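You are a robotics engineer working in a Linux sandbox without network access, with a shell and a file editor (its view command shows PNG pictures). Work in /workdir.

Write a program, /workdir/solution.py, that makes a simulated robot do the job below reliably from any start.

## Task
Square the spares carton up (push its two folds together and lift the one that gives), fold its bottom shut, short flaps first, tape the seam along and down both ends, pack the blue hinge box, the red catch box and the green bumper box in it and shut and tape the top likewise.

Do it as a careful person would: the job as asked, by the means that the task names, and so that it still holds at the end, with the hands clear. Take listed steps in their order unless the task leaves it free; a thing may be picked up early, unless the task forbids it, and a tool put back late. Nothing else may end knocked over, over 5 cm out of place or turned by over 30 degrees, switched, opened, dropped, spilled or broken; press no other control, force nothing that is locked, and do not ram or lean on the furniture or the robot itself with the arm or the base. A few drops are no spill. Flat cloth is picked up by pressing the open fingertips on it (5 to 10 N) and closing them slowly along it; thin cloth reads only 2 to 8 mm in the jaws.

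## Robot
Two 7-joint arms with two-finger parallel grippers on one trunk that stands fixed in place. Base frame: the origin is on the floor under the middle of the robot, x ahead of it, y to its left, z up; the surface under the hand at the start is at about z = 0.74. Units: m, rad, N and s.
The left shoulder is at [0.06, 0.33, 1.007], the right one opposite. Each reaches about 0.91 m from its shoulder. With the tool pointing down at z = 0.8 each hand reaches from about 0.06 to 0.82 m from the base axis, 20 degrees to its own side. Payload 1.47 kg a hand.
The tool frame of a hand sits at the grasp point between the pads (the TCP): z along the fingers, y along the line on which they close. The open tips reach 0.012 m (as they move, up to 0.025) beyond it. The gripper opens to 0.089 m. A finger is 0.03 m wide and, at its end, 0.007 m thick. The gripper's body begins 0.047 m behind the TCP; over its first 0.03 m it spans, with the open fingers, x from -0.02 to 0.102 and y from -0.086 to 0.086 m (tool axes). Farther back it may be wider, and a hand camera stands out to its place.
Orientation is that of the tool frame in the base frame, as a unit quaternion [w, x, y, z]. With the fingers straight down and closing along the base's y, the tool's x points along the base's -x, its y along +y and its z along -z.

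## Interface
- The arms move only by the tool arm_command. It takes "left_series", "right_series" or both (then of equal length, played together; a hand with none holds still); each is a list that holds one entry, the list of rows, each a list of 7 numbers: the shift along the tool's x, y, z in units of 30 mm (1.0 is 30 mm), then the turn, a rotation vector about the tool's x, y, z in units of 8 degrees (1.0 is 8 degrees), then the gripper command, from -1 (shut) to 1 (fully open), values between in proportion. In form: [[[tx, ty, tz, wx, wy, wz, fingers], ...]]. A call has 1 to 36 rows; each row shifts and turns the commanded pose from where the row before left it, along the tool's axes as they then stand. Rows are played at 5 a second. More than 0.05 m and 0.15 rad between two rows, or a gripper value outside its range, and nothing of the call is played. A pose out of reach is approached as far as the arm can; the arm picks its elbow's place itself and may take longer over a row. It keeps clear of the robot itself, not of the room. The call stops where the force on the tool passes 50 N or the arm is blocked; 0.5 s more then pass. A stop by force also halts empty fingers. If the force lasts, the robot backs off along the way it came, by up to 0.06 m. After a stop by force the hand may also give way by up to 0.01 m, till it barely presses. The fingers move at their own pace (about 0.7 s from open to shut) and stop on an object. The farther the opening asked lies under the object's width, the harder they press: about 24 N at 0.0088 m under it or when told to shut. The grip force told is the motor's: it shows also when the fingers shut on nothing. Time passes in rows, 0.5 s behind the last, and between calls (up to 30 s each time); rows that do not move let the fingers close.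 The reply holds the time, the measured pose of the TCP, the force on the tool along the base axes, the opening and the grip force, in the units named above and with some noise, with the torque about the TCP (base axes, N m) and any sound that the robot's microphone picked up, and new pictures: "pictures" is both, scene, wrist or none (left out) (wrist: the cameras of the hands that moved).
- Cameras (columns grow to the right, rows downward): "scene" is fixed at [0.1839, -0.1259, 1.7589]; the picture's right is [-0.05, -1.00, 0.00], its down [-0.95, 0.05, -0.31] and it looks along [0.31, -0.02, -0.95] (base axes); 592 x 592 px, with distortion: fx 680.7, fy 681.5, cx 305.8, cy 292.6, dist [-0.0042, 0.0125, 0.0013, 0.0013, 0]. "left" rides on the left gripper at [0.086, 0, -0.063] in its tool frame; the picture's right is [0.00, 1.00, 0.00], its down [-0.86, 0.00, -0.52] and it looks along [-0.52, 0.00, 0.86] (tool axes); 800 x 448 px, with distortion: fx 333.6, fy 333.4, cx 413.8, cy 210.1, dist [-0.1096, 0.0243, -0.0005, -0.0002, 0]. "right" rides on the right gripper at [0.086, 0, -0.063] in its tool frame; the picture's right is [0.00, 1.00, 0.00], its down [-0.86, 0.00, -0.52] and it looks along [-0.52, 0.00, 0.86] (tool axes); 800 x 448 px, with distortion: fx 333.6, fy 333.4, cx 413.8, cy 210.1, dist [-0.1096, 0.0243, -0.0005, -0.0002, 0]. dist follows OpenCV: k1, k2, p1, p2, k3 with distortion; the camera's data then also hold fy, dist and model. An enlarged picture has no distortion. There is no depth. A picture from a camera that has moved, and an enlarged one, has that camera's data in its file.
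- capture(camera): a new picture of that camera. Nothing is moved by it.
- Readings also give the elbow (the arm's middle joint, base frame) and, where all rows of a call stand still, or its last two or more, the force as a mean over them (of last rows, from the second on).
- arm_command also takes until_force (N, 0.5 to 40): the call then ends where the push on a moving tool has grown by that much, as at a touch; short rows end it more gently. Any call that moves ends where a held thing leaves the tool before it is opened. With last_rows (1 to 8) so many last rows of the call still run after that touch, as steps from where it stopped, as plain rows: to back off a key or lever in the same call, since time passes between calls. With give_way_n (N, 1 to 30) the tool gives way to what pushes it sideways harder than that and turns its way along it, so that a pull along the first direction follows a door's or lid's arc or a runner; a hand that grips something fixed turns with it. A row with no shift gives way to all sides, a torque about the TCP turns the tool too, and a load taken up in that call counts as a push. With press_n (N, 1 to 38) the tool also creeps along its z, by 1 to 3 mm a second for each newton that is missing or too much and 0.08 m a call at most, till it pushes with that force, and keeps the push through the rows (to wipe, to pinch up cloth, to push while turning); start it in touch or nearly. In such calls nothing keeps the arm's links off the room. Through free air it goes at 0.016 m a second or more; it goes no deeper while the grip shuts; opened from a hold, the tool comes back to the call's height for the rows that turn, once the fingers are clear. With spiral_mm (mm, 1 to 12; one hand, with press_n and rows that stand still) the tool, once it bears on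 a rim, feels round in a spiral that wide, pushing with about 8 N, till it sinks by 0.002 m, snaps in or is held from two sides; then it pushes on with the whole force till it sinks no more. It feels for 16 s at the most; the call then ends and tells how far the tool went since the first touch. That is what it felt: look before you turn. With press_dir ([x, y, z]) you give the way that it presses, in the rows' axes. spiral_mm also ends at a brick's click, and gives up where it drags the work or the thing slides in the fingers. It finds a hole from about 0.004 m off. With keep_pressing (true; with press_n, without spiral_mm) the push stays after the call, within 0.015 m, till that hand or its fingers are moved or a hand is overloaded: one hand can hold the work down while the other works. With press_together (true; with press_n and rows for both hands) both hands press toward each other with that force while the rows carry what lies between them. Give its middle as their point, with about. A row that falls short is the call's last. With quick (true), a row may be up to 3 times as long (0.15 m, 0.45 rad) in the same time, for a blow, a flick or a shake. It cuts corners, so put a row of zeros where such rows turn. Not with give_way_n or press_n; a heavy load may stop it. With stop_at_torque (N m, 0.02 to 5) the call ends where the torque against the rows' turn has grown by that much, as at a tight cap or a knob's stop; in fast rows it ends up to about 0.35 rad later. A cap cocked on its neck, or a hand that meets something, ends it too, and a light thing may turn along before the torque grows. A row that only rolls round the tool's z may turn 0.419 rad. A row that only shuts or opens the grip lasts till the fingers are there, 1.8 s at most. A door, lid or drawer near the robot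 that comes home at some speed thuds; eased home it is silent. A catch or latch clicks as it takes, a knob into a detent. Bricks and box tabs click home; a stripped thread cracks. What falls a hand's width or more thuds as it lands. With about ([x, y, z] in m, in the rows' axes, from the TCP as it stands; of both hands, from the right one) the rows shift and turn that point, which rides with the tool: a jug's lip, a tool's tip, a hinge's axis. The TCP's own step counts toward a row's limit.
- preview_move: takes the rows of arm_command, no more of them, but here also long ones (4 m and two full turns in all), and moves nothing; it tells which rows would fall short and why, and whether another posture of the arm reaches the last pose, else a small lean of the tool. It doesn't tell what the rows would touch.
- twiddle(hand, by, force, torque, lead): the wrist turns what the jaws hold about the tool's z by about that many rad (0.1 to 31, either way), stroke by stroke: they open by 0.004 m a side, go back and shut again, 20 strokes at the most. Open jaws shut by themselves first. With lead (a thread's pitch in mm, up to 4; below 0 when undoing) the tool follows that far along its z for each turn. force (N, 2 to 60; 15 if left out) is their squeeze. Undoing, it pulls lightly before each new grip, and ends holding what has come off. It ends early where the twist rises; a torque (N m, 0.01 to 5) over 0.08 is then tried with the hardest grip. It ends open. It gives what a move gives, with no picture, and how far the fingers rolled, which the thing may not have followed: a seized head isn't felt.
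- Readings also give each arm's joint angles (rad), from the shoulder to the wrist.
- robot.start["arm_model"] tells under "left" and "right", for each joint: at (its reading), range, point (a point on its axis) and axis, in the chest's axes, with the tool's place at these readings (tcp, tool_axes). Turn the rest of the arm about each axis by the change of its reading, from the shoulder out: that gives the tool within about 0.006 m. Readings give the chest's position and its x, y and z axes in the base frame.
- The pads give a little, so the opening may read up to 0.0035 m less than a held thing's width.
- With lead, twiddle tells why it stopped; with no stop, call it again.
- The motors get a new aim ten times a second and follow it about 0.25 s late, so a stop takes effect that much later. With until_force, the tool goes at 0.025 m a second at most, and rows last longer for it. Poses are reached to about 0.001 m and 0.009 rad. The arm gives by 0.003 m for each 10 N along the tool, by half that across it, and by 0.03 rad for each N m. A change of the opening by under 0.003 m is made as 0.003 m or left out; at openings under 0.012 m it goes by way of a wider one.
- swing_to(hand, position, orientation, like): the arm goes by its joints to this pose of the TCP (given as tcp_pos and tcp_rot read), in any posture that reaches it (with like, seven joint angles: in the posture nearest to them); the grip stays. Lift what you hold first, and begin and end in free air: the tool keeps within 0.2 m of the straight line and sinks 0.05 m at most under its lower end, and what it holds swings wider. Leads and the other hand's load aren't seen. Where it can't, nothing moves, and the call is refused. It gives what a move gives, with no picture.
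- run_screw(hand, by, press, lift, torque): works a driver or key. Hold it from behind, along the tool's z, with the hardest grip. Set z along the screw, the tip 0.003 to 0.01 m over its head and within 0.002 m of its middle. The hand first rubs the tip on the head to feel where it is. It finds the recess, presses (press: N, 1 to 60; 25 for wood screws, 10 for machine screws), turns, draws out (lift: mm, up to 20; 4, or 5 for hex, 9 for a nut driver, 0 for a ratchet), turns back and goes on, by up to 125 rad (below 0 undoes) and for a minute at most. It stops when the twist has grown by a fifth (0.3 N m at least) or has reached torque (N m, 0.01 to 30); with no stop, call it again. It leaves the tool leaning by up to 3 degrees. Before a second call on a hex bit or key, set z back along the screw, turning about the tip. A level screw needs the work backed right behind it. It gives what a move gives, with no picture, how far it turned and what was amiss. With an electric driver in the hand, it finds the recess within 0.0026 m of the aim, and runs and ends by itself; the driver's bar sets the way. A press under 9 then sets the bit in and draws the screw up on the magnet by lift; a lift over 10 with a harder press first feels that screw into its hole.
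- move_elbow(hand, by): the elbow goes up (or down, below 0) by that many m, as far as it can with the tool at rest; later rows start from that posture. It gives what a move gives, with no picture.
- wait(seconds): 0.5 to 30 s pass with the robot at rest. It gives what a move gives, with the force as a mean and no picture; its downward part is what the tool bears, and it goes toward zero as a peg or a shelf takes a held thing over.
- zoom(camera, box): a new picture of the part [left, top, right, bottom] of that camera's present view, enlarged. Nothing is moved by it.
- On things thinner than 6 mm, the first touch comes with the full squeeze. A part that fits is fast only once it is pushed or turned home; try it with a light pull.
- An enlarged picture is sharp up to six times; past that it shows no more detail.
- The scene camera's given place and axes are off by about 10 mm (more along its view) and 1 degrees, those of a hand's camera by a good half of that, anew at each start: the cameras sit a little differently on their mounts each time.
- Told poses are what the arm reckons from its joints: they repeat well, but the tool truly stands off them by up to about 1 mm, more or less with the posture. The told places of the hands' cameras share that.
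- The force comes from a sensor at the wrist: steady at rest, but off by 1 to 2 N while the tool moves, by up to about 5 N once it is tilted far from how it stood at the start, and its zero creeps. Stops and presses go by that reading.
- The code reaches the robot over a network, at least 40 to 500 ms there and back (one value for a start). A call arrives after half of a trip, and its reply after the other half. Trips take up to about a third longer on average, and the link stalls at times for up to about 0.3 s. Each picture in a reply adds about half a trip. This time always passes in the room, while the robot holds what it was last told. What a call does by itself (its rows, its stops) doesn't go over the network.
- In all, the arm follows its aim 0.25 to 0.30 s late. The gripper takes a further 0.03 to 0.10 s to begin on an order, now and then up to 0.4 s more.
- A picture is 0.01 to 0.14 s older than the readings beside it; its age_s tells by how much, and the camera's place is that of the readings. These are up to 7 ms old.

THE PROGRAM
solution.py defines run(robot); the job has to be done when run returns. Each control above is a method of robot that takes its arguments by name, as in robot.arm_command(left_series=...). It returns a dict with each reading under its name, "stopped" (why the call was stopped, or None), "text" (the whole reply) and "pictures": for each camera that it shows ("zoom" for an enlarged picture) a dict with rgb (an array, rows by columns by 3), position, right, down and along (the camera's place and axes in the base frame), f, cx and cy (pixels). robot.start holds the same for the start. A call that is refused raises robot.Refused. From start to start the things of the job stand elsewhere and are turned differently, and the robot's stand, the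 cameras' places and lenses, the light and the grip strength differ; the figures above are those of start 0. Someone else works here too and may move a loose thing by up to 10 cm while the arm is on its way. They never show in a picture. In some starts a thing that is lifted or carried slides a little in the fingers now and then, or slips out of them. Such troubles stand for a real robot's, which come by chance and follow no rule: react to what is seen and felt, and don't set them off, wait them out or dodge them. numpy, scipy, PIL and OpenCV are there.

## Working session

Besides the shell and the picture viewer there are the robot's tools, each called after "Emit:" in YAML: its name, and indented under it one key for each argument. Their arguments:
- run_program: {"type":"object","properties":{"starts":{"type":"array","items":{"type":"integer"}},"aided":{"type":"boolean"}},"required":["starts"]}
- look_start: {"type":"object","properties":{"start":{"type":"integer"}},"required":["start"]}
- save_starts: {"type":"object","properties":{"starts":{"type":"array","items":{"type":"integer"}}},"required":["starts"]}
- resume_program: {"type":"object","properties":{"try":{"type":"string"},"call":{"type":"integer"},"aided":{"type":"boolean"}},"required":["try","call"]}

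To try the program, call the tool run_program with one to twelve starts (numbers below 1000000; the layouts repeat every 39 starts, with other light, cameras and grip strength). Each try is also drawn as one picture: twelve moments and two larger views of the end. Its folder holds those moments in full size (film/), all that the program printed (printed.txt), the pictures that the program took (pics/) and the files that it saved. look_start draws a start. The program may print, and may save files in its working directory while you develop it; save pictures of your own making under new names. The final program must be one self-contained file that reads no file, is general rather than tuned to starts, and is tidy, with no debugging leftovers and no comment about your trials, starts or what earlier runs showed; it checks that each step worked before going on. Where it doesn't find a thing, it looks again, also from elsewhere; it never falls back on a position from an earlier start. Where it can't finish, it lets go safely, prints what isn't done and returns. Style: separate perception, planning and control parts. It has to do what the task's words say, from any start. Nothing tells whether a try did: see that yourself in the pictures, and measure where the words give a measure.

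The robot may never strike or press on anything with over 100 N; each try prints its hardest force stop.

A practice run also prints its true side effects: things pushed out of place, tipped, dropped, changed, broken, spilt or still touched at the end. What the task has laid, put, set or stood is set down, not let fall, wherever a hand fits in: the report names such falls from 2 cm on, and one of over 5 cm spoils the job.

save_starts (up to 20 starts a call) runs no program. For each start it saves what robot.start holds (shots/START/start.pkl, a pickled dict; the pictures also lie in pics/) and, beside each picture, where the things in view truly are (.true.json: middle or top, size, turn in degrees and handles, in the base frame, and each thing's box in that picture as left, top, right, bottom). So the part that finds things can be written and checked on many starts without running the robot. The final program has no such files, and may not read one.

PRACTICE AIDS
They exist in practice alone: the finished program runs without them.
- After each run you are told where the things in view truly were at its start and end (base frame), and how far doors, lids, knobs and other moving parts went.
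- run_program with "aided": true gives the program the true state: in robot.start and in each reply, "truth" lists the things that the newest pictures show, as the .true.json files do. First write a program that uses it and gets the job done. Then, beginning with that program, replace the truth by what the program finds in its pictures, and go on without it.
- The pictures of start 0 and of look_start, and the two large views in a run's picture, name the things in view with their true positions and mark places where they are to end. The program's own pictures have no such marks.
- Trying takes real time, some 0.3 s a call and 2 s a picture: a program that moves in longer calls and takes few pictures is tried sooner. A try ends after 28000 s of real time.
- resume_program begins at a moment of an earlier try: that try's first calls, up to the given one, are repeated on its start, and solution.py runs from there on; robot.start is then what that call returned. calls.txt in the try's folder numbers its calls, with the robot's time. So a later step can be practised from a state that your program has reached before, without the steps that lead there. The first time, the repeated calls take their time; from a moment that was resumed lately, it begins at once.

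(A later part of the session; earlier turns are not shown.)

```bash
cd /workdir; cat prog/p2_planning.py
```

```text
# ======================================================================================
# Planning: the arms' kinematics
# ======================================================================================

USUAL_POSTURE = np.array([0.0, 0.3, 0.0, 1.6, 0.0, 1.2, 0.0])


class ArmModel:
    """Tells which poses an arm reaches, and which way round its wrist has to turn to get there."""

    def __init__(self, start, hand):
        data = start["arm_model"][hand]
        origin, chest = np.array(start["chest position"]), np.array(start["chest axes"])
        self.zero = np.array(data["at"])
        self.low, self.high = np.array(data["range"]).T
        self.points = origin + np.array(data["point"]) @ chest
        self.axes = np.array([unit(axis) for axis in data["axis"]]) @ chest
        x, _, z = np.array(data["tool_axes"]) @ chest
        self.tool = Pose(origin + np.array(data["tcp"]) @ chest, frame(z, x))
        self.shoulder = self.points[0]

    def chain(self, joints):
        """The tool's pose, and a point on each joint's axis and that axis."""
        turn, shift = np.eye(3), np.zeros(3)
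        points, axes = np.empty((7, 3)), np.empty((7, 3))
        for i, angle in enumerate(joints - self.zero):
            points[i], axes[i] = turn @ self.points[i] + shift, turn @ self.axes[i]
            step = rotation(axes[i] * angle)
            turn, shift = step @ turn, step @ (shift - points[i]) + points[i]
        return Pose(turn @ self.tool.p + shift, turn @ self.tool.R), points, axes

    def solve(self, goal, joints, rounds=50):
        """The joint angles for `goal` that are found from `joints`, elbow high, and the error that is left."""
        for i in range(rounds):
            tool, points, axes = self.chain(joints)
            error = np.r_[goal.p - tool.p, 0.3 * rotation_vector(goal.R @ tool.R.T)]
            jacobian = np.vstack([np.cross(axes, tool.p - points).T, 0.3 * axes.T])
            inverse = jacobian.T @ np.linalg.inv(jacobian @ jacobian.T + 1e-4 * np.eye(6))
            step = inverse @ error * min(1.0, 0.1 / (norm(error) + 1e-9))
            if i < 0.7 * rounds:
                wish = np.maximum(0, self.low + 0.4 - joints) - np.maximum(0, joints - self.high + 0.4)
                wish[:3] += 0.5 * np.cross(axes[:3], points[3] - points[:3])[:, 2]
                step += wish - inverse @ jacobian @ wish
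            joints = np.clip(joints + step * min(1.0, 0.4 / (abs(step).max() + 1e-9)), self.low, self.high)
        return joints, norm(error)

    def posture(self, goal, near=USUAL_POSTURE):
        """The best joint angles for `goal` near the given ones, and the error that is left."""
        def cost(solution):
            joints, error = solution
            leeway = min(0.3, (joints - self.low).min(), (self.high - joints).min())
            return 1000 * error + abs(joints - near) @ [1, 1, 1, 1, 0.7, 0.5, 0.2] - 5 * leeway
        return min((self.solve(goal, np.r_[near[:4], np.clip(near[4] + roll, -3, 3), near[5], twist])
                    for roll in (0, 1.5, -1.5) for twist in (-2, 0, 2)), key=cost)

    def reaches(self, goal, leeway=0.025):
        """Whether `goal` is in reach, with some length of arm and some turn of the joints to spare."""
        joints, error = self.posture(goal.moved(unit(goal.p - self.shoulder) * leeway))
        return error < 1e-3 and min((joints - self.low).min(), (self.high - joints).min()) > 0.15

    def transit(self, joints, start, goal):
        """Rows along the straight line to `goal`, turned as the joints would turn the tool."""
        change = self.posture(goal, joints)[0] - joints
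        count = 2
        while True:
            shares = np.arange(1, count) / count
            rows = [Pose(start.p + (goal.p - start.p) * s, self.chain(joints + change * s)[0].R, goal.gap)
                    for s in shares] + [goal]
            turns = [norm(rotation_vector(a.R.T @ b.R)) for a, b in zip([start] + rows, rows)]
            if norm(goal.p - start.p) / count < 0.045 and max(turns) < 0.14:
                return rows
            if count > 100:
                return None
            count += 1 + count // 6


# ======================================================================================
# Planning: where the work is done, and where to look from
# ======================================================================================

# The carton's places: at each of them both arms reach all that they have to do there.
FOR_SQUARING = Carton(LYING, np.array([0.53, -0.03]), rad(-115), FLAT_CORNER)
FOR_TURNING = Carton(LYING, np.array([0.50, -0.06]), rad(-102))
FOR_TAPING = Carton(BOTTOM_UP, np.array([0.44, -0.18]), rad(-127))
LOOK_BEARING = {"left": rad(75), "right": rad(-60)}


def look_pose(target, bearing, out, up):
    """The pose whose camera, `out` from the target toward `bearing` and `up` above it, looks at it."""
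    axes = leaning(-level(bearing), math.atan2(out, up) - CAMERA_PITCH)
    return Pose(target + level(bearing) * out + Z * up - axes @ CAMERA_PLACE, axes, OPEN)


def looks_at(target, turn=0.0, out=0.27, up=0.33):
    """Poses for both hands to look at something from either side; `turn` brings them round toward the robot."""
    return {hand: look_pose(target, LOOK_BEARING[hand] - SIDE[hand] * turn, out, up) for hand in HANDS}


def overviews(ahead):
    """Poses from which the two cameras see the table from above, `ahead` of the robot."""
    return {hand: look_pose(on_table([ahead, y]), 0.0, 0.0, 0.48) for hand, y in (("left", 0.18), ("right", -0.33))}


# ======================================================================================
# Planning: the carton
# ======================================================================================

SQUEEZE_GAP, CLAMP_GAP, STRADDLE_GAP = 0.05, 0.06, 0.065
CLAMP_SLOPE = rad(35)


def drag_path(carton, goal):
    """Each hand's waypoints for sliding the flat carton to `goal` under its shut fingertips."""
    turn = wrap(goal.heading - carton.heading)
    skew = -pi / 2 - turn / 2 - carton.heading  # keeps the hands side by side all the way
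    spread = 1 / max(abs(cos(skew)) / 0.14, abs(sin(skew)) / 0.10)
    stages = [(carton.middle, carton.heading)]
    stages += [(goal.middle, carton.heading + turn * s) for s in np.linspace(0, 1, 2 + int(abs(turn) / rad(10)))]
    paths = {}
    for hand in HANDS:
        axes = leaning(level(SIDE[hand] * rad(25)), rad(22), level(-SIDE[hand] * rad(20)))
        paths[hand] = [fingertips_at(middle + level(heading + skew) * SIDE[hand] * spread + Z * 0.012, axes, SHUT)
                       for middle, heading in stages]
    return paths


def at_fold(carton, hand, lean, distance=0.0):
    """The hand behind its fold of the lying carton, the heels of its fingertips on the table.

    The lean sets how high the leading edges of the fingertips are.
    """
    inward = -SIDE[hand] * carton.along
    fold = on_table(carton.xy) - inward * (LENGTH / 2 + (WIDTH if hand == "right" else 0.0))
    edge = fold - inward * distance + Z * 2 * FINGER_HALF_WIDTH * sin(lean)
    return fingertips_at(edge, leaning(inward, lean), SQUEEZE_GAP, x=-FINGER_HALF_WIDTH)


def lifted_fold(carton, corner):
    """Where the fold that gives is when the carton has opened to the angle `corner`."""
    return on_table(carton.xy, CARD) + carton.along * (LENGTH / 2 + WIDTH * cos(corner)) + Z * WIDTH * sin(corner)


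def lift_path(carton, touching, squeeze, corners):
    """Each hand's waypoints, from the poses where they touch the folds; `squeeze` eases as the carton opens."""
    paths = {hand: [] for hand in HANDS}
    for corner in corners:
        share = np.interp(corner, np.radians([4, 7, 10, 15, 25, 40]), [1.0, 0.9, 0.73, 0.45, 0.23, 0.08])
        below_fold = np.interp(corner, np.radians([25, 50]), [0.0, 0.004])
        rise = lifted_fold(carton, corner) - lifted_fold(carton, FLAT_CORNER) - Z * below_fold
        paths["left"].append(touching["left"].moved(carton.along * squeeze * share))
        paths["right"].append(touching["right"].moved(rise - carton.along * squeeze * share))
    return paths


def backstop(carton, corner):
    """The left hand at the foot of its end wall, leaning back so that the wall can come over."""
    lean, lift = rad(44), 0.002
    height = 2 * FINGER_HALF_WIDTH * sin(lean) + lift - CARD
    inward = min(0.014, (height * cos(corner) - CARD) / sin(corner))
    return at_fold(carton, "left", lean, -inward).moved(Z * lift)


def straddle(carton, corner, pressing):
    """The right hand astride the lifted fold: one finger behind the end wall, the other over the upper wall."""
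    lean = rad(25)
    axes = leaning(-carton.along, lean, carton.across)
    depth = STRADDLE_GAP * sin(lean) + pressing
    tip = (lifted_fold(carton, corner) + (carton.along + Z) * CARD
           - Z * depth - carton.along * depth * min(math.tan(lean), 1 / math.tan(corner)))
    return fingertips_at(tip, axes, STRADDLE_GAP, y=math.copysign(STRADDLE_GAP / 2, axes[:, 1] @ carton.along))


def clamp(middle, heading, roll, spread=0.0):
    """Both hands with their fingertips on the end walls, or `spread` away; they turn the carton by `roll`."""
    up = Z * cos(roll) + level(heading + pi / 2) * sin(roll)
    poses = {}
    for hand in HANDS:
        outward = SIDE[hand] * level(heading)
        axes = frame(-outward * cos(CLAMP_SLOPE) - up * sin(CLAMP_SLOPE), -up)
        poses[hand] = fingertips_at(middle + outward * (LENGTH / 2 + CARD + spread), axes, CLAMP_GAP,
                                    x=-FINGER_HALF_WIDTH)
    return poses


def carry_path(carton, goal, rolls, spread):
    """Each hand's waypoints for taking the clamped carton to just above `goal`, rolling from one angle to the other."""
    turn = wrap(goal.heading - carton.heading)
    height = 0.16 if rolls[0] != rolls[1] else carton.middle[2] - TABLE + 0.015
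    stages = [clamp(on_table(carton.xy + (goal.xy - carton.xy) * s, height), carton.heading + turn * s,
                    rolls[0] + (rolls[1] - rolls[0]) * s, spread) for s in np.linspace(0, 1, 13)]
    return together(stages + [clamp(goal.middle + Z * 0.008, goal.heading, rolls[1], spread)])


def on_flap(wall, angle, radius, axes, side=1):
    """Shut fingertips on the outer (1) or inner (-1) side of a wall's upper flap, `radius` from the crease."""
    flap = flap_of(wall, angle)
    _, face, way = flap.axes.T
    clear = CARD / 2 + FINGER_HALF_WIDTH * abs(face @ axes[:, 0]) + FINGER_THICKNESS * abs(face @ axes[:, 1])
    return fingertips_at(flap.middle + way * (radius - FLAP / 2) + face * side * clear, axes, SHUT)


def on_short_flaps(carton, angle):
    walls = {hand: carton.walls()[i] for hand, i in SHORT_FLAPS.items()}
    return {hand: on_flap(wall, angle, 0.052, leaning(-wall.axes[:, 1], rad(20))) for hand, wall in walls.items()}


def on_long_flaps(carton, angle, radius=0.05):
    walls = {hand: carton.walls()[i] for hand, i in LONG_FLAPS.items()}
    return {hand: on_flap(wall, angle, radius, leaning(-wall.axes[:, 1], rad(40), -carton.along))
            for hand, wall in walls.items()}


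def inside_long_flaps(carton, angle):
    walls = {hand: carton.walls()[i] for hand, i in LONG_FLAPS.items()}
    return {hand: on_flap(wall, angle, 0.056, leaning(-wall.axes[:, 1], rad(22), -carton.along), side=-1)
            for hand, wall in walls.items()}


def sweep(poses_at, start, end):
    """Each hand's path through the poses that belong to the angles from `start` to `end`."""
    return together([poses_at(angle) for angle in np.linspace(start, end, 2 + int(abs(end - start) / rad(12)))])


def together(stages):
    """Each hand's path through a list of poses for both."""
    return {hand: [stage[hand] for stage in stages] for hand in stages[0]}


def shifted(poses, shift):
    return {hand: pose.moved(shift) for hand, pose in poses.items()}


# ======================================================================================
# Planning: the tape gun
# ======================================================================================

# The hand in the gun's axes. It leans so that the handle rests against its body and the gun cannot droop.
GUN_HOLD = Pose(GUN_GRIP, leaning(X, rad(47), X))


def gun_grasp(gun, hold=GUN_HOLD):
    axes = rotation(Z * gun.heading)
    return Pose(on_table(gun.xy, GUN_HALF_THICKNESS) + axes @ hold.p, axes @ hold.R)


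def taping_pose(carton, hold, along, up, tilt, across=0.0):
    """The hand's pose with the roller `along` the seam and `up` from its middle; the handle leads by `tilt`."""
    nose = -Z * cos(tilt) - carton.along * sin(tilt)
    axes = frame(carton.across, nose)
    roller = carton.top + carton.along * along + carton.across * across + Z * up
    return Pose(roller + axes @ (hold.p - GUN_ROLLER), axes @ hold.R)


def carrying_pose(carton):
    """The hand's pose with the gun hanging nose down between its place and the carton, and higher than that."""
    return taping_pose(carton, GUN_HOLD, 0.20, 0.07, rad(20), 0.09)


# ======================================================================================
# Planning: the boxes
# ======================================================================================

GRIP_DEPTH = 0.013
PACKING_LEAN = rad(9)  # keeps the camera clear of the carton's side
FINGER_ROOM = 0.008
HOVER = 0.10  # the height above a grasp from which the hand takes a last look
# Where each box goes along the carton, and how far the hand rolls to keep its knuckles off the end wall.
PACKING = {"blue": (-0.060, rad(22)), "red": (0.062, rad(-22)), "green": (0.002, 0.0)}


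@dataclass(frozen=True)
class Grasp:
    """A way to take a box: the hand, the turn of its camera from the box's length, and its lean."""
    hand: str
    turn: float
    lean: float

    def width(self, box):
        return box.size[1 if abs(sin(self.turn)) < 0.5 else 0]

    def pose(self, box):
        ahead = level(box.heading + self.turn)
        tips = on_table(box.xy, box.size[2] - GRIP_DEPTH)
        pose = fingertips_at(tips, leaning(ahead, self.lean, ahead), self.width(box))
        return pose.opened(min(self.width(box) + 2 * FINGER_ROOM, OPEN))


def distance_to_box(point, box):
    offset = abs(rotation(Z * box.heading)[:2, :2].T @ (point[:2] - box.xy))
    return norm(np.maximum(offset - np.array(box.size[:2]) / 2, 0))


def finger_clearance(grasp, box, others):
    """How near the open fingers come to the other boxes."""
    pose = grasp.pose(box)
    ahead = level(box.heading + grasp.turn)
    corners = [on_table(box.xy) + pose.R[:, 1] * side * (pose.gap / 2 + 0.02) + ahead * x
               for side in (-1, 1) for x in (FINGER_HALF_WIDTH, 0.0, -FINGER_HALF_WIDTH - 0.03 * sin(grasp.lean))]
    return min((distance_to_box(corner, other) for corner in corners for other in others), default=1.0)


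def choose_grasp(box, others, models, hands, leans, turns=(0.0, pi, pi / 2, -pi / 2)):
    """The most upright grasp that is in reach and has room for the fingers, or None."""
    def awkwardness(grasp):
        outward = unit(on_table(box.xy) - on_table(models[grasp.hand].shoulder))
        return grasp.lean + 0.1 * hands.index(grasp.hand) - 0.1 * level(box.heading + grasp.turn) @ outward
    for grasp in sorted((Grasp(hand, turn, lean) for hand in hands for turn in turns for lean in leans), key=awkwardness):
        if grasp.width(box) < OPEN - 0.01 and finger_clearance(grasp, box, others) > 0.003 and all(
                models[grasp.hand].reaches(pose) for pose in (grasp.pose(box), grasp.pose(box).moved(Z * HOVER))):
            return grasp
    return None


def packing_grasp(box, others, models):
    return choose_grasp(box, others, models, ("left",), [PACKING_LEAN], (0.0, pi))


def moving_grasp(box, others, models):
    return choose_grasp(box, others, models, HANDS, np.radians([10, 25, 40]))


def in_the_way(box, carton):
    """Whether the box lies where the carton is to be slid and squared, or where the left hand works at it."""
    goal = FOR_SQUARING
    start = carton.middle if carton.stance == LYING and carton.corner < rad(15) else goal.middle
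    discs = [(start + (goal.middle - start) * s, 0.222) for s in np.linspace(0, 1, 8)]
    discs += [(goal.middle - goal.along * distance, 0.065) for distance in (0.20, 0.25, 0.30)]
    return any(distance_to_box(middle, box) < radius for middle, radius in discs)


def parking(box, grasp, others, carton, models):
    """The box at the nearest free place beside the work, where the left hand can take it later; or None."""
    places = [replace(box, xy=np.array([x, y]), heading=rad(10) - grasp.turn)
              for x in np.arange(0.39, 0.70, 0.015) for y in np.arange(0.15, 0.311, 0.02)]
    for place in sorted(places, key=lambda place: norm(place.xy - box.xy) - 2 * place.xy[1]):
        if (not in_the_way(place, carton) and all(norm(place.xy - other.xy) > 0.115 for other in others)
                and models[grasp.hand].reaches(grasp.pose(place))):
            return place
    return None


def pull_path(box, hand, models):
    """Where shut fingertips press on a far box, and where they draw it to."""
    outward = unit(on_table(box.xy) - on_table(models[hand].shoulder))
    start = fingertips_at(on_table(box.xy, box.size[2]) + outward * 0.004, leaning(outward, rad(50), outward), SHUT,
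                          x=-FINGER_HALF_WIDTH)
    return start, start.moved(-outward * 0.15)


def packing_pose(carton, grasp, box):
    """The hand's pose when the box that it holds meets the carton's floor."""
    along, roll = PACKING[box.colour]
    placed = replace(box, xy=carton.xy + carton.along[:2] * along, heading=carton.heading + pi / 2 - grasp.turn)
    pose = grasp.pose(placed).moved(Z * 2 * CARD)
    edge = on_table(placed.xy, 2 * CARD) + carton.along * math.copysign(box.size[1] / 2, roll)
    turn = rotation(carton.across * roll)
    return Pose(edge + turn @ (pose.p - edge), turn @ pose.R)


def spreading_pose(carton):
    """Shut fingertips between the two boxes at the carton's ends."""
    tips = on_table(carton.xy, 0.021) + carton.along * PACKING["green"][0]
    return fingertips_at(tips, leaning(carton.across, PACKING_LEAN, carton.across), SHUT)
```

```bash
cd /workdir; cat prog/p3_control.py; cat prog/dev.py; cat tools/V.py tools/P.py tools/mk.py
```

```text
# ======================================================================================
# Control
# ======================================================================================

ROW_SECONDS, ROW_SHIFT, ROW_TURN, MOST_ROWS = 0.2, 0.03, rad(8), 36


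class Arms:
    """Moves the two hands along paths given in the base frame, and keeps the latest readings."""

    def __init__(self, robot):
        self.robot = robot
        self.readings = {}
        self.sounds = []
        self._note(robot.start)
        self.models = {hand: ArmModel(robot.start, hand) for hand in HANDS}
        self.aim = {hand: self.pose(hand).opened(min(self.gap(hand), OPEN)) for hand in HANDS}

    # ---- readings

    def _note(self, reply):
        self.readings.update(reply)
        self.sounds += [sound.strip() for sound in (reply.get("heard") or "").split(",") if sound]
        return reply

    def pose(self, hand):
        w, x, y, z = self.readings[hand + "_tcp_rot"]
        return Pose(np.array(self.readings[hand + "_tcp_pos"]), Rotation.from_quat([x, y, z, w]).as_matrix())

    def force(self, hand):
        return np.array(self.readings[hand + "_ft_force"])

    def gap(self, hand):
        return self.readings[hand + "_finger_gap"]

    def joints(self, hand):
        return np.array(self.readings[hand + "_joint angles"])

    def heard(self, sound):
        """How often this sound has been heard so far."""
        return self.sounds.count(sound)

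    def picture(self, hand):
        return self._note(self.robot.capture(camera=hand))["pictures"][hand]

    def wait(self, seconds):
        self._note(self.robot.wait(seconds=seconds))

    # ---- motion

    def settle(self, *hands):
        """Takes the measured poses as the commanded ones: for hands that rest in free air."""
        for hand in hands:
            self.aim[hand] = self.pose(hand).opened(self.aim[hand].gap)

    def _rows(self, hand, poses):
        rows = []
        for pose in poses:
            last = self.aim[hand]
            self.aim[hand] = pose = pose.opened(last.gap if pose.gap is None else pose.gap)
            shift = last.R.T @ (pose.p - last.p) / ROW_SHIFT
            turn = rotation_vector(last.R.T @ pose.R) / ROW_TURN
            rows.append([*shift.tolist(), *turn.tolist(), float(np.clip(2 * pose.gap / OPEN - 1, -1, 1))])
        return rows

    def _play(self, paths, **options):
        """Plays one pose a row. Returns None, or why it ended early: "touch", "reach" or "blocked"."""
        row, count = 0, len(next(iter(paths.values())))
        while row < count:
            series = {hand + "_series": [self._rows(hand, path[row:row + MOST_ROWS])] for hand, path in paths.items()}
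            reply = self._note(self.robot.arm_command(pictures="none", **series, **options))
            stopped = reply["stopped"]
            if not stopped and "out of reach" not in reply["text"]:
                row += MOST_ROWS
                continue
            self.settle(*(HANDS if stopped else paths))  # a stop ends what either hand was told
            if not stopped:
                return "reach"
            if "left the tool" not in stopped:
                return "touch" if "as much as was asked" in stopped else "blocked"
            # This is also told when fingers merely cease to press on something; loads are checked by the gap.
            row += max(int(re.search(r"row (\d+)", stopped).group(1)) - 1, 0)
        return None

    def attempt(self, paths, speed=0.15, spin=0.6, hold=1, **options):
        """Goes through each hand's waypoints, the hands in step. Returns None, or why it ended early."""
        paths = {hand: path if isinstance(path, list) else [path] for hand, path in paths.items()}
        rows = {hand: [] for hand in paths}
        here = {hand: self.aim[hand] for hand in paths}
        for i in range(max(map(len, paths.values()))):
            there = {hand: path[min(i, len(path) - 1)] for hand, path in paths.items()}
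            turns = {hand: rotation_vector(here[hand].R.T @ there[hand].R) for hand in paths}
            seconds = max(max(norm(there[hand].p - here[hand].p) / speed, norm(turns[hand]) / spin) for hand in paths)
            steps = max(1, math.ceil(seconds / ROW_SECONDS))
            for hand in paths:
                a, b = here[hand], there[hand]
                rows[hand] += [Pose(a.p + (b.p - a.p) * s, a.R @ rotation(turns[hand] * s), b.gap)
                               for s in np.arange(1, steps + 1) / steps]
            here = there
        return self._play({hand: path + path[-1:] * hold for hand, path in rows.items()}, **options)

    def move(self, paths, **options):
        """As `attempt`, for paths that have to be followed to their end."""
        why = self.attempt(paths, **options)
        if why:
            raise Failure(f"the {' and '.join(paths)} hand stopped short ({why})")

    def touch(self, hand, goal, force=3.0, speed=0.025):
        """Goes toward `goal` until the hand meets something. Tells whether it did."""
        why = self.attempt({hand: goal}, speed=speed, hold=0, until_force=force)
        if why == "reach":
            raise Failure(f"the {hand} hand cannot reach far enough")
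        return why is not None

    def push(self, wanted, most, give=0.0006, free=None):
        """Shifts the hands in short steps until each pushes as wanted: {hand: [(direction, force), ...]}.

        `give` is about how far a hand yields for each newton, and `free` what it felt before it touched.
        Tells whether they got there within the distance `most`.
        """
        free = free or {hand: self.force(hand) for hand in wanted}
        start = dict(self.aim)
        for _ in range(30):
            steps = {hand: np.zeros(3) for hand in wanted}
            for hand, pushes in wanted.items():
                for way, force in pushes:
                    missing = force + (self.force(hand) - free[hand]) @ way
                    if abs(missing) > 0.8 + 0.06 * force:
                        steps[hand] += way * np.clip(missing * give, -0.006, 0.006)
            if not any(step.any() for step in steps.values()):
                return True
            if any(norm(self.aim[hand].p - start[hand].p) > most for hand in wanted):
                break
            self.move({hand: self.aim[hand].moved(step) for hand, step in steps.items()}, speed=0.03)
        return False

    def set_gap(self, hand, gap):
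        self._play({hand: [self.aim[hand].opened(gap)] * 3})

    def rise(self, hands, height):
        """Lifts those of the hands that are lower straight up to `height`."""
        low = {hand: self.aim[hand].at_height(height) for hand in hands if self.aim[hand].p[2] < height - 0.005}
        if low:
            self.move(low, speed=0.2, hold=0)

    def travel(self, goals):
        """Goes straight through free air, each wrist turning the way round that its joints allow."""
        paths = {hand: self.models[hand].transit(self.joints(hand), self.aim[hand], goal)
                 for hand, goal in goals.items()}
        why = "reach"
        if all(paths.values()):
            count = max(map(len, paths.values()))
            why = self._play({hand: path + path[-1:] * (count + 2 - len(path)) for hand, path in paths.items()})
        if why == "blocked":
            raise Failure("a hand met something on its way")
        for hand, goal in goals.items():
            if why:
                self.swing(hand, goal)
            self.settle(hand)

    def go_over(self, goals, height):
        """Rises to `height`, and travels at no less to above the goals."""
        self.rise(goals, height)
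        self.travel({hand: goal.at_height(max(goal.p[2], height)) for hand, goal in goals.items()})

    def swing(self, hand, goal):
        """Goes to `goal` by the joints, into the arm's usual posture."""
        x, y, z, w = Rotation.from_matrix(goal.R).as_quat().tolist()
        like, _ = self.models[hand].posture(goal)
        try:
            self._note(self.robot.swing_to(hand=hand, position=goal.p.tolist(), orientation=[w, x, y, z],
                                           like=like.tolist()))
        except self.robot.Refused as refusal:
            raise Failure(f"the {hand} arm finds no way: {refusal}") from None
        self.settle(hand)
        self.move({hand: goal})
        self.settle(hand)


# ================= DEV HARNESS (not part of the final program) =================
import base64, pickle, time, traceback, os, functools
from scipy.optimize import least_squares
LOGF = open('log.txt', 'w'); JLOG = open('joints.txt', 'w')
def log(*a): print(*a, file=LOGF, flush=True)
def f3(v, n=3): return '(' + ','.join(('%.' + str(n) + 'f') % x for x in v) + ')'
def show(t):
    if isinstance(t, Carton): return f"{t.stance} {f3(t.xy,4)} h{math.degrees(t.heading):.1f} a{math.degrees(t.corner):.1f} {f3(np.degrees(t.flaps),0)}"
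    if isinstance(t, Box): return f"{t.colour} {f3(t.xy,4)} h{math.degrees(t.heading):.1f}"
    if isinstance(t, Gun): return f"gun {f3(t.xy,4)} h{math.degrees(t.heading):.1f}"
    if isinstance(t, Pose): return f"pose {f3(t.p,4)} z{f3(t.R[:,2])}"
    return str(t)
class Spy:
    def __init__(s, r, n, model):
        s._r = r; s.n = n; s.start = dict(r.start); s.Refused = r.Refused; s.job = None; s.truth = None
        if model: s.start.update(model)
    def __getattr__(s, name):
        def call(**k):
            try: r = getattr(s._r, name)(**k)
            except s.Refused as e: s.n += 1; log(f'[{s.n}] {name} REFUSED {e}'); raise
            s.n += 1; s.truth = r.get('truth')
            if name in ('capture', 'zoom'): return r
            B = np.c_[s.job.carton.along, s.job.carton.across, Z] if s.job and s.job.carton else np.eye(3)
            o = f"[{s.n}] {r['clock']:.0f}s " + (name if name != 'arm_command' else 'x%d' % len([v for kk, v in k.items() if 'series' in kk][0][0]))
            for h in HANDS:
                F = B.T @ r[h + '_ft_force']
                if h + '_series' in k or norm(F) > 4 or k.get('hand') == h:
                    o += f" |{h[0]} F{f3(F,1)}"
                    if s.job and h + '_series' in k:
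                        e = B.T @ (np.array(r[h + '_tcp_pos']) - s.job.arms.aim[h].p) * 1000
                        if norm(e) > 1.5: o += f" e{f3(e,0)}"
                        w, x, y, z = r[h + '_tcp_rot']; e = np.degrees(B.T @ rotation_vector(Rotation.from_quat([x, y, z, w]).as_matrix() @ s.job.arms.aim[h].R.T))
                        if norm(e) > .8: o += f" r{f3(e,1)}"
                    if r[h + '_gripper_force'] > 3 and r[h + '_finger_gap'] > .003: o += ' g%.1f' % (r[h + '_finger_gap'] * 1000)
            odd = [l for l in r['text'].split('\n') if not l.startswith(('left_', 'right_', 'chest', 'clock', 'left joints', 'right joints'))]
            if odd: o += ' !! ' + ' '.join(odd).replace('approached as far as the arm can', '').replace('the force on the tool changed by as much as was asked', 'touch').split('; the commanded')[0][:160]
            if 'out of reach' in r['text'] or name in ('swing_to', 'move_elbow'): o += ''.join(f" {h[0]}q{f3(r[h + '_joint angles'],2)} el{f3(r[h + '_elbow'],2)}" for h in HANDS if h + ' hand out' in r['text'] or k.get('hand') == h)
            log(o); JLOG.write(f"{s.n} " + ' '.join(f3(r[h + '_joint angles'],2) + f3(r[h + '_elbow'],2) for h in HANDS) + '\n'); JLOG.flush(); return r
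        return call

class TView:
    pass
def things(views):
    return {t['name']: t for v in views for t in (v.truth or [])}
def true_carton(views, guess):
    T = {k.replace('spares carton', '').strip(): t for k, t in things(views).items() if 'carton' in k}
    if guess is None or guess.stance == LYING and not guess.flaps.any():
        t = T['inside']; h = rad(t['yaw'])
        a = rad(T['left wall']['now']) if 'left wall' in T else (rad(180 - T['back wall']['now']) if 'back wall' in T else guess.corner)
        return Carton(LYING, np.array(t['top'][:2]) + .045 * level(h + pi / 2)[:2], h if guess is None else guess.heading + wrap(h - guess.heading), a)
    F = [t for k, t in T.items() if k.endswith('flap')]; P = np.array([t['pivot'] for t in F])
    def hinges(c): return np.array([w.middle + e * w.axes[:, 2] * w.half[2] for e in (1, -1) for w in c.walls()])
    def res(v):
        H = hinges(guess.with_parameters(np.r_[v, guess.flaps])); d = P[:, None] - H[None]
        return np.r_[d[np.arange(len(P)), np.linalg.norm(d, axis=2).argmin(1)].ravel(), 1e-3 * (v[3] - guess.corner)]
    v0 = guess.parameters()[:4].copy(); v0[:2] += (P.mean(0) - guess.middle)[:2] * (len(P) == 8)
    r = least_squares(res, v0); c = guess.with_parameters(np.r_[r.x, guess.flaps]); fl = guess.flaps.copy()
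    for t, i in zip(F, np.linalg.norm(P[:, None] - hinges(c)[None], axis=2).argmin(1)): fl[i] = rad(t['now'])
    if abs(r.fun).max() > .004: log('   truth misfit', len(P), abs(r.fun).max())
    return replace(c, flaps=fl)
def true_box(views, colour):
    t = [t for k, t in things(views).items() if k.startswith(colour) and 'box' in k]
    if t and t[0]['tilt'] > 3: log('   box tilted', t[0])
    return Box(colour, np.array(t[0]['centre'][:2]), rad(t[0]['yaw']), BOX_SIZES[colour]) if t else None
def true_gun(views):
    t = next((t for k, t in things(views).items() if 'tape gun' in k), None)
    return Gun(np.array(t['centre'][:2]), rad(t['yaw'])) if t else None
def true_hold(view):
    t = next((t for k, t in things([view]).items() if 'tape gun' in k), None); p, R = view.tool.p, view.tool.R
    if not t: return None
    c = R.T @ (np.array(t['centre']) - p); h = R.T @ (np.array(t['handles'][0]) - p)
    v = GUN_HOLD.R.T @ Y; u = c - h; u = unit(u - v * (u @ v)); G = np.c_[u, v, np.cross(u, v)]
    return Pose(-G.T @ c, G.T)
def keep(spy, tag, views, **more):
    os.makedirs('looks', exist_ok=True)
    pickle.dump(dict(tag=tag, more={k: (type(v).__name__, v.__dict__) if hasattr(v, '__dict__') else v for k, v in more.items()},
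                     views=[dict(v.raw, rgb=cv2.imencode('.png', v.raw['rgb'])[1], hand=v.hand, tool=(v.tool.p, v.tool.R), truth=v.truth) for v in views]),
                open(f'looks/{spy.n:04d}_{tag}_{len(os.listdir("looks"))}.pkl', 'wb'))
class TruthEyes:
    def __init__(s, arms): s.arms = arms
    def take(s, *hands):
        out = []
        for h in hands:
            v = TView(); v.raw = s.arms.picture(h); v.hand = h; v.truth = s.arms.robot.truth; v.tool = s.arms.pose(h); out.append(v)
        return out
    def _r(s, tag, views, result, **more):
        keep(s.arms.robot, tag, views, result=result, **more); log('  >>', tag, show(result)); return result
    def flat_carton(s, views): return s._r('flat', views, true_carton(views, None))
    def calibrate(s, views, c): return s._r('calibrate', views, true_carton(views, None))
    def carton(s, views, guess): return s._r('carton', views, true_carton(views, guess), guess=guess)
    def box(s, views, colour, near=None): return s._r('box', views[-2:], true_box(views, colour), colour=colour)
    def gun(s, views): return s._r('gun', views[-2:], true_gun(views) or s.arms.robot.job.gun)
    def gun_hold(s, view): return s._r('hold', [view], true_hold(view) or Pose(np.array([-.0594, -.0183, .0025]), leaning(X, rad(50.2), X)))
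if DEV['truth']: Eyes = TruthEyes

def pack_state(job):
    def enc(o):
        if isinstance(o, (Carton, Box, Gun, Pose, Grasp)): return ('@', type(o).__name__, o.__dict__)
        if isinstance(o, dict): return {k: enc(v) for k, v in o.items()}
        return o
    return dict(job={k: enc(v) for k, v in job.__dict__.items() if k not in ('arms', 'eyes')}, aim=enc(job.arms.aim),
                eyes={k: v for k, v in job.eyes.__dict__.items() if k != 'arms'}, n=job.arms.robot.n,
                model={k: job.arms.robot.start[k] for k in ('arm_model', 'chest position', 'chest axes')})
def dec(o):
    if isinstance(o, tuple) and len(o) == 3 and isinstance(o[0], str) and o[0] == '@': return globals()[o[1]](**o[2])
    if isinstance(o, dict): return {k: dec(v) for k, v in o.items()}
    return o
def traced(name, f):
    @functools.wraps(f)
    def g(self, *a, **k):
        log(f'-- {name}', *[show(x) for x in a if not isinstance(x, (dict, list))], f'@{self.arms.robot.n}')
        pickle.dump(pack_state(self), open(f'states/{self.arms.robot.n:04d}.pkl', 'wb'))
        return f(self, *a, **k)
    return g
os.makedirs('states', exist_ok=True)
for _n, _f in list(vars(Job).items()):
    if callable(_f) and not _n.startswith('_') and _n not in ('steps', 'look', 'others', 'holds', 'set_down', 'see_box', 'see_carton'): setattr(Job, _n, traced(_n, _f))
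def snap(job, half=.22, at=None):
    r = job.arms.robot; cam = dict(position=np.array([.184, -.126, 1.759]), right=np.array([-.05, -1, 0]), down=np.array([-.95, .05, -.31]), along=np.array([.31, -.02, -.95]))
    if 'scene' in r.start.get('pictures', {}): cam = {k: np.array(r.start['pictures']['scene'][k]) for k in cam}
    d = (job.carton.middle if at is None else at) - cam['position']; z = d @ cam['along']; k = half * 680 / z
    u = np.clip(300 + 680 * (d @ cam['right']) / z, k, 592 - k); v = np.clip(296 + 680 * (d @ cam['down']) / z, k, 592 - k)
    r.zoom(camera='scene', box=[int(u - k), int(v - k), int(u + k), int(v + k)])
    log('   snap', ' '.join(f"{''.join(w[:2] if i == 0 else w[0] for i, w in enumerate(t['name'].split()[2:]))}={t['now']:.0f}" for t in r.truth or [] if 'now' in t),
        *[f"{t['name'][:3]}{f3(np.c_[job.carton.along, job.carton.across, Z].T @ (np.array(t['centre']) - on_table(job.carton.xy)))}y{(t['yaw'] - math.degrees(job.carton.heading)) % 180:.0f}t{t['tilt']:.0f}" for t in r.truth or [] if t['name'].endswith(' box') and norm(np.array(t['centre'][:2]) - job.carton.xy) < .15])
def run(robot):
    st = pickle.loads(base64.b64decode(DEV['state'])) if DEV['state'] else None
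    spy = Spy(robot, st['n'] if st else 0, st and st['model']); job = Job(spy); spy.job = job; t0 = time.process_time()
    if st: job.__dict__.update(dec(st['job'])); job.arms.aim = dec(st['aim']); job.eyes.__dict__.update(st['eyes'])
    try:
        if 'experiment' in globals(): experiment(job)
        else:
            for i, (name, step) in list(enumerate(job.steps()))[DEV['first']:DEV['last']]:
                log(f'==== step {i} {name} @{spy.n}'); step()
        log('FINISHED')
    except Exception as e:
        log('FAILED', ''.join(traceback.format_exception(e)[-4:]) if not isinstance(e, Failure) else repr(e) + ' in ' + '>'.join(f.name for f in traceback.extract_tb(e.__traceback__) if f.name != 'g'))
        print('FAILED', repr(e))
        try: snap(job, .3)
        except Exception: pass
    pickle.dump(pack_state(job), open(f'states/{spy.n:04d}.pkl', 'wb')); log('end @%d cpu %.0f' % (spy.n, time.process_time() - t0))
# offline perception test helpers
exec(open('/workdir/tools/P.py').read())
import time,sys,os
def f3(v, n=3): return '(' + ','.join(('%.' + str(n) + 'f') % x for x in v) + ')'
def load(f,cams):
    d=pickle.load(open(f,'rb')); vs=[]
    for r in d['views']:
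        r=dict(r,rgb=cv2.imdecode(r['rgb'],1))
        v=View(r,cams[r['hand']],Pose(r['tool'][0],r['tool'][1],r.get('gap',.022 if d['tag']=='hold' else OPEN))); v.raw=r; v.hand=r['hand']; v.truth=r['truth']; vs.append(v)
    more={k:(dict(Carton=Carton,Box=Box,Pose=Pose).get(x[0],dict)(**x[1]) if isinstance(x,tuple) and isinstance(x[1],dict) else x) for k,x in d['more'].items()}
    return d['tag'],vs,more
def draw(v,thing,colour,scale=2,pad=25):
    im=cv2.resize(v.raw['rgb'][...,::-1].copy(),None,fx=scale,fy=scale,interpolation=cv2.INTER_CUBIC)
    im=(255*(im/255.)**.7).astype('u1')
    c=Contour(v,thing.blocks()); s=c.support(colour)
    for p,k in zip(c.pixels,s): cv2.circle(im,tuple(((p+.5)*scale*16-8).astype(int)),16,(0,int(255*k),int(255*(1-k))),-1,cv2.LINE_AA,4)
    if len(c.pixels)==0: return im
    lo=np.maximum(c.pixels.min(0)-pad,0).astype(int)*scale; hi=(c.pixels.max(0)+pad).astype(int)*scale
    return im[lo[1]:hi[1],lo[0]:hi[0]]
def sheet(ims,cols,size=560,out='/workdir/out/m.png'):
    T=[]
    for im in ims:
        k=min(1,size/max(im.shape[:2])); im=cv2.resize(im,None,fx=k,fy=k,interpolation=cv2.INTER_AREA); t=np.zeros((size,size,3),'u1'); t[:im.shape[0],:im.shape[1]]=im[:size,:size]; T.append(t)
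    while len(T)%cols: T.append(T[0]*0)
    cv2.imwrite(out,np.vstack([np.hstack(T[i:i+cols]) for i in range(0,len(T),cols)]))
def err(c,t): 
    d=np.c_[t.along,t.across][:2].T@(c.xy-t.xy)*1000
    return f"d{f3(d,1)} h{math.degrees(wrap(c.heading-t.heading)):.1f} a{math.degrees(c.corner-t.corner):.1f}/{math.degrees(t.corner):.0f} fl{f3(np.degrees(c.flaps-t.flaps)[:4],0)}"
def calibrated(run):
    cams={h:Camera() for h in HANDS}
    tag,vs,more=load(glob.glob(f'/workdir/runs/{run}/looks/*flat*')[0],cams)
    c,q=c2,q2=find_flat_carton(vs,list(cams.values()))
    return cams,vs,more['result'],(c,q),(c2,q2)
import glob,pickle,numpy as np,json
exec(''.join(open(f).read() for f in sorted(glob.glob('/workdir/prog/p[0-9]*.py'))))
def start(n): return pickle.load(open(f'/workdir/shots/{n}/start.pkl','rb'))
def models(n):
    s=start(n); return {h:ArmModel(s,h) for h in HANDS}
def margin(m,pose,near=None):
    "largest outward shift that is still reached, joint leeway, joints"
    best=-99
    for lw in (0.08,0.06,0.04,0.03,0.02,0.01,0,-0.01,-0.02,-0.04):
        w=pose.p-pose.R[:,2]*0.25
        j,e=m.posture(pose.moved(unit(w-m.shoulder)*lw),*([] if near is None else [near]))
        if e<1e-3: best=lw; break
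    j,e=m.posture(pose,*([] if near is None else [near]))
    return best,round(min((j-m.low).min(),(m.high-j).min()),2),np.round(j,2)
#!/usr/bin/env python3
"""mk.py final | mk.py [-t] [-s TRY:CALL] [-f first] [-l last] [-x exp.py]"""
import sys,argparse,base64,glob,os,py_compile
os.chdir('/workdir')
src=''.join(open(f).read() for f in sorted(glob.glob('prog/p[0-9]*.py')))
if sys.argv[1:]!=['final']:
    a=argparse.ArgumentParser(); a.add_argument('-t',action='store_true'); a.add_argument('-s'); a.add_argument('-f',type=int,default=0); a.add_argument('-l',type=int,default=99); a.add_argument('-x'); a=a.parse_args()
    st=None
    if a.s:
        t,n=a.s.split(':'); st=base64.b64encode(open(glob.glob(f'runs/{t}*/states/{int(n):04d}.pkl')[0],'rb').read()).decode()
    src+=f"\nDEV={dict(truth=a.t,state=st,first=a.f,last=a.l)!r}\n"+open('prog/dev.py').read()+(open(a.x).read() if a.x else '')
open('solution.py','w').write(src); py_compile.compile('solution.py',doraise=True); print('built',len(src.split('\n')))
```

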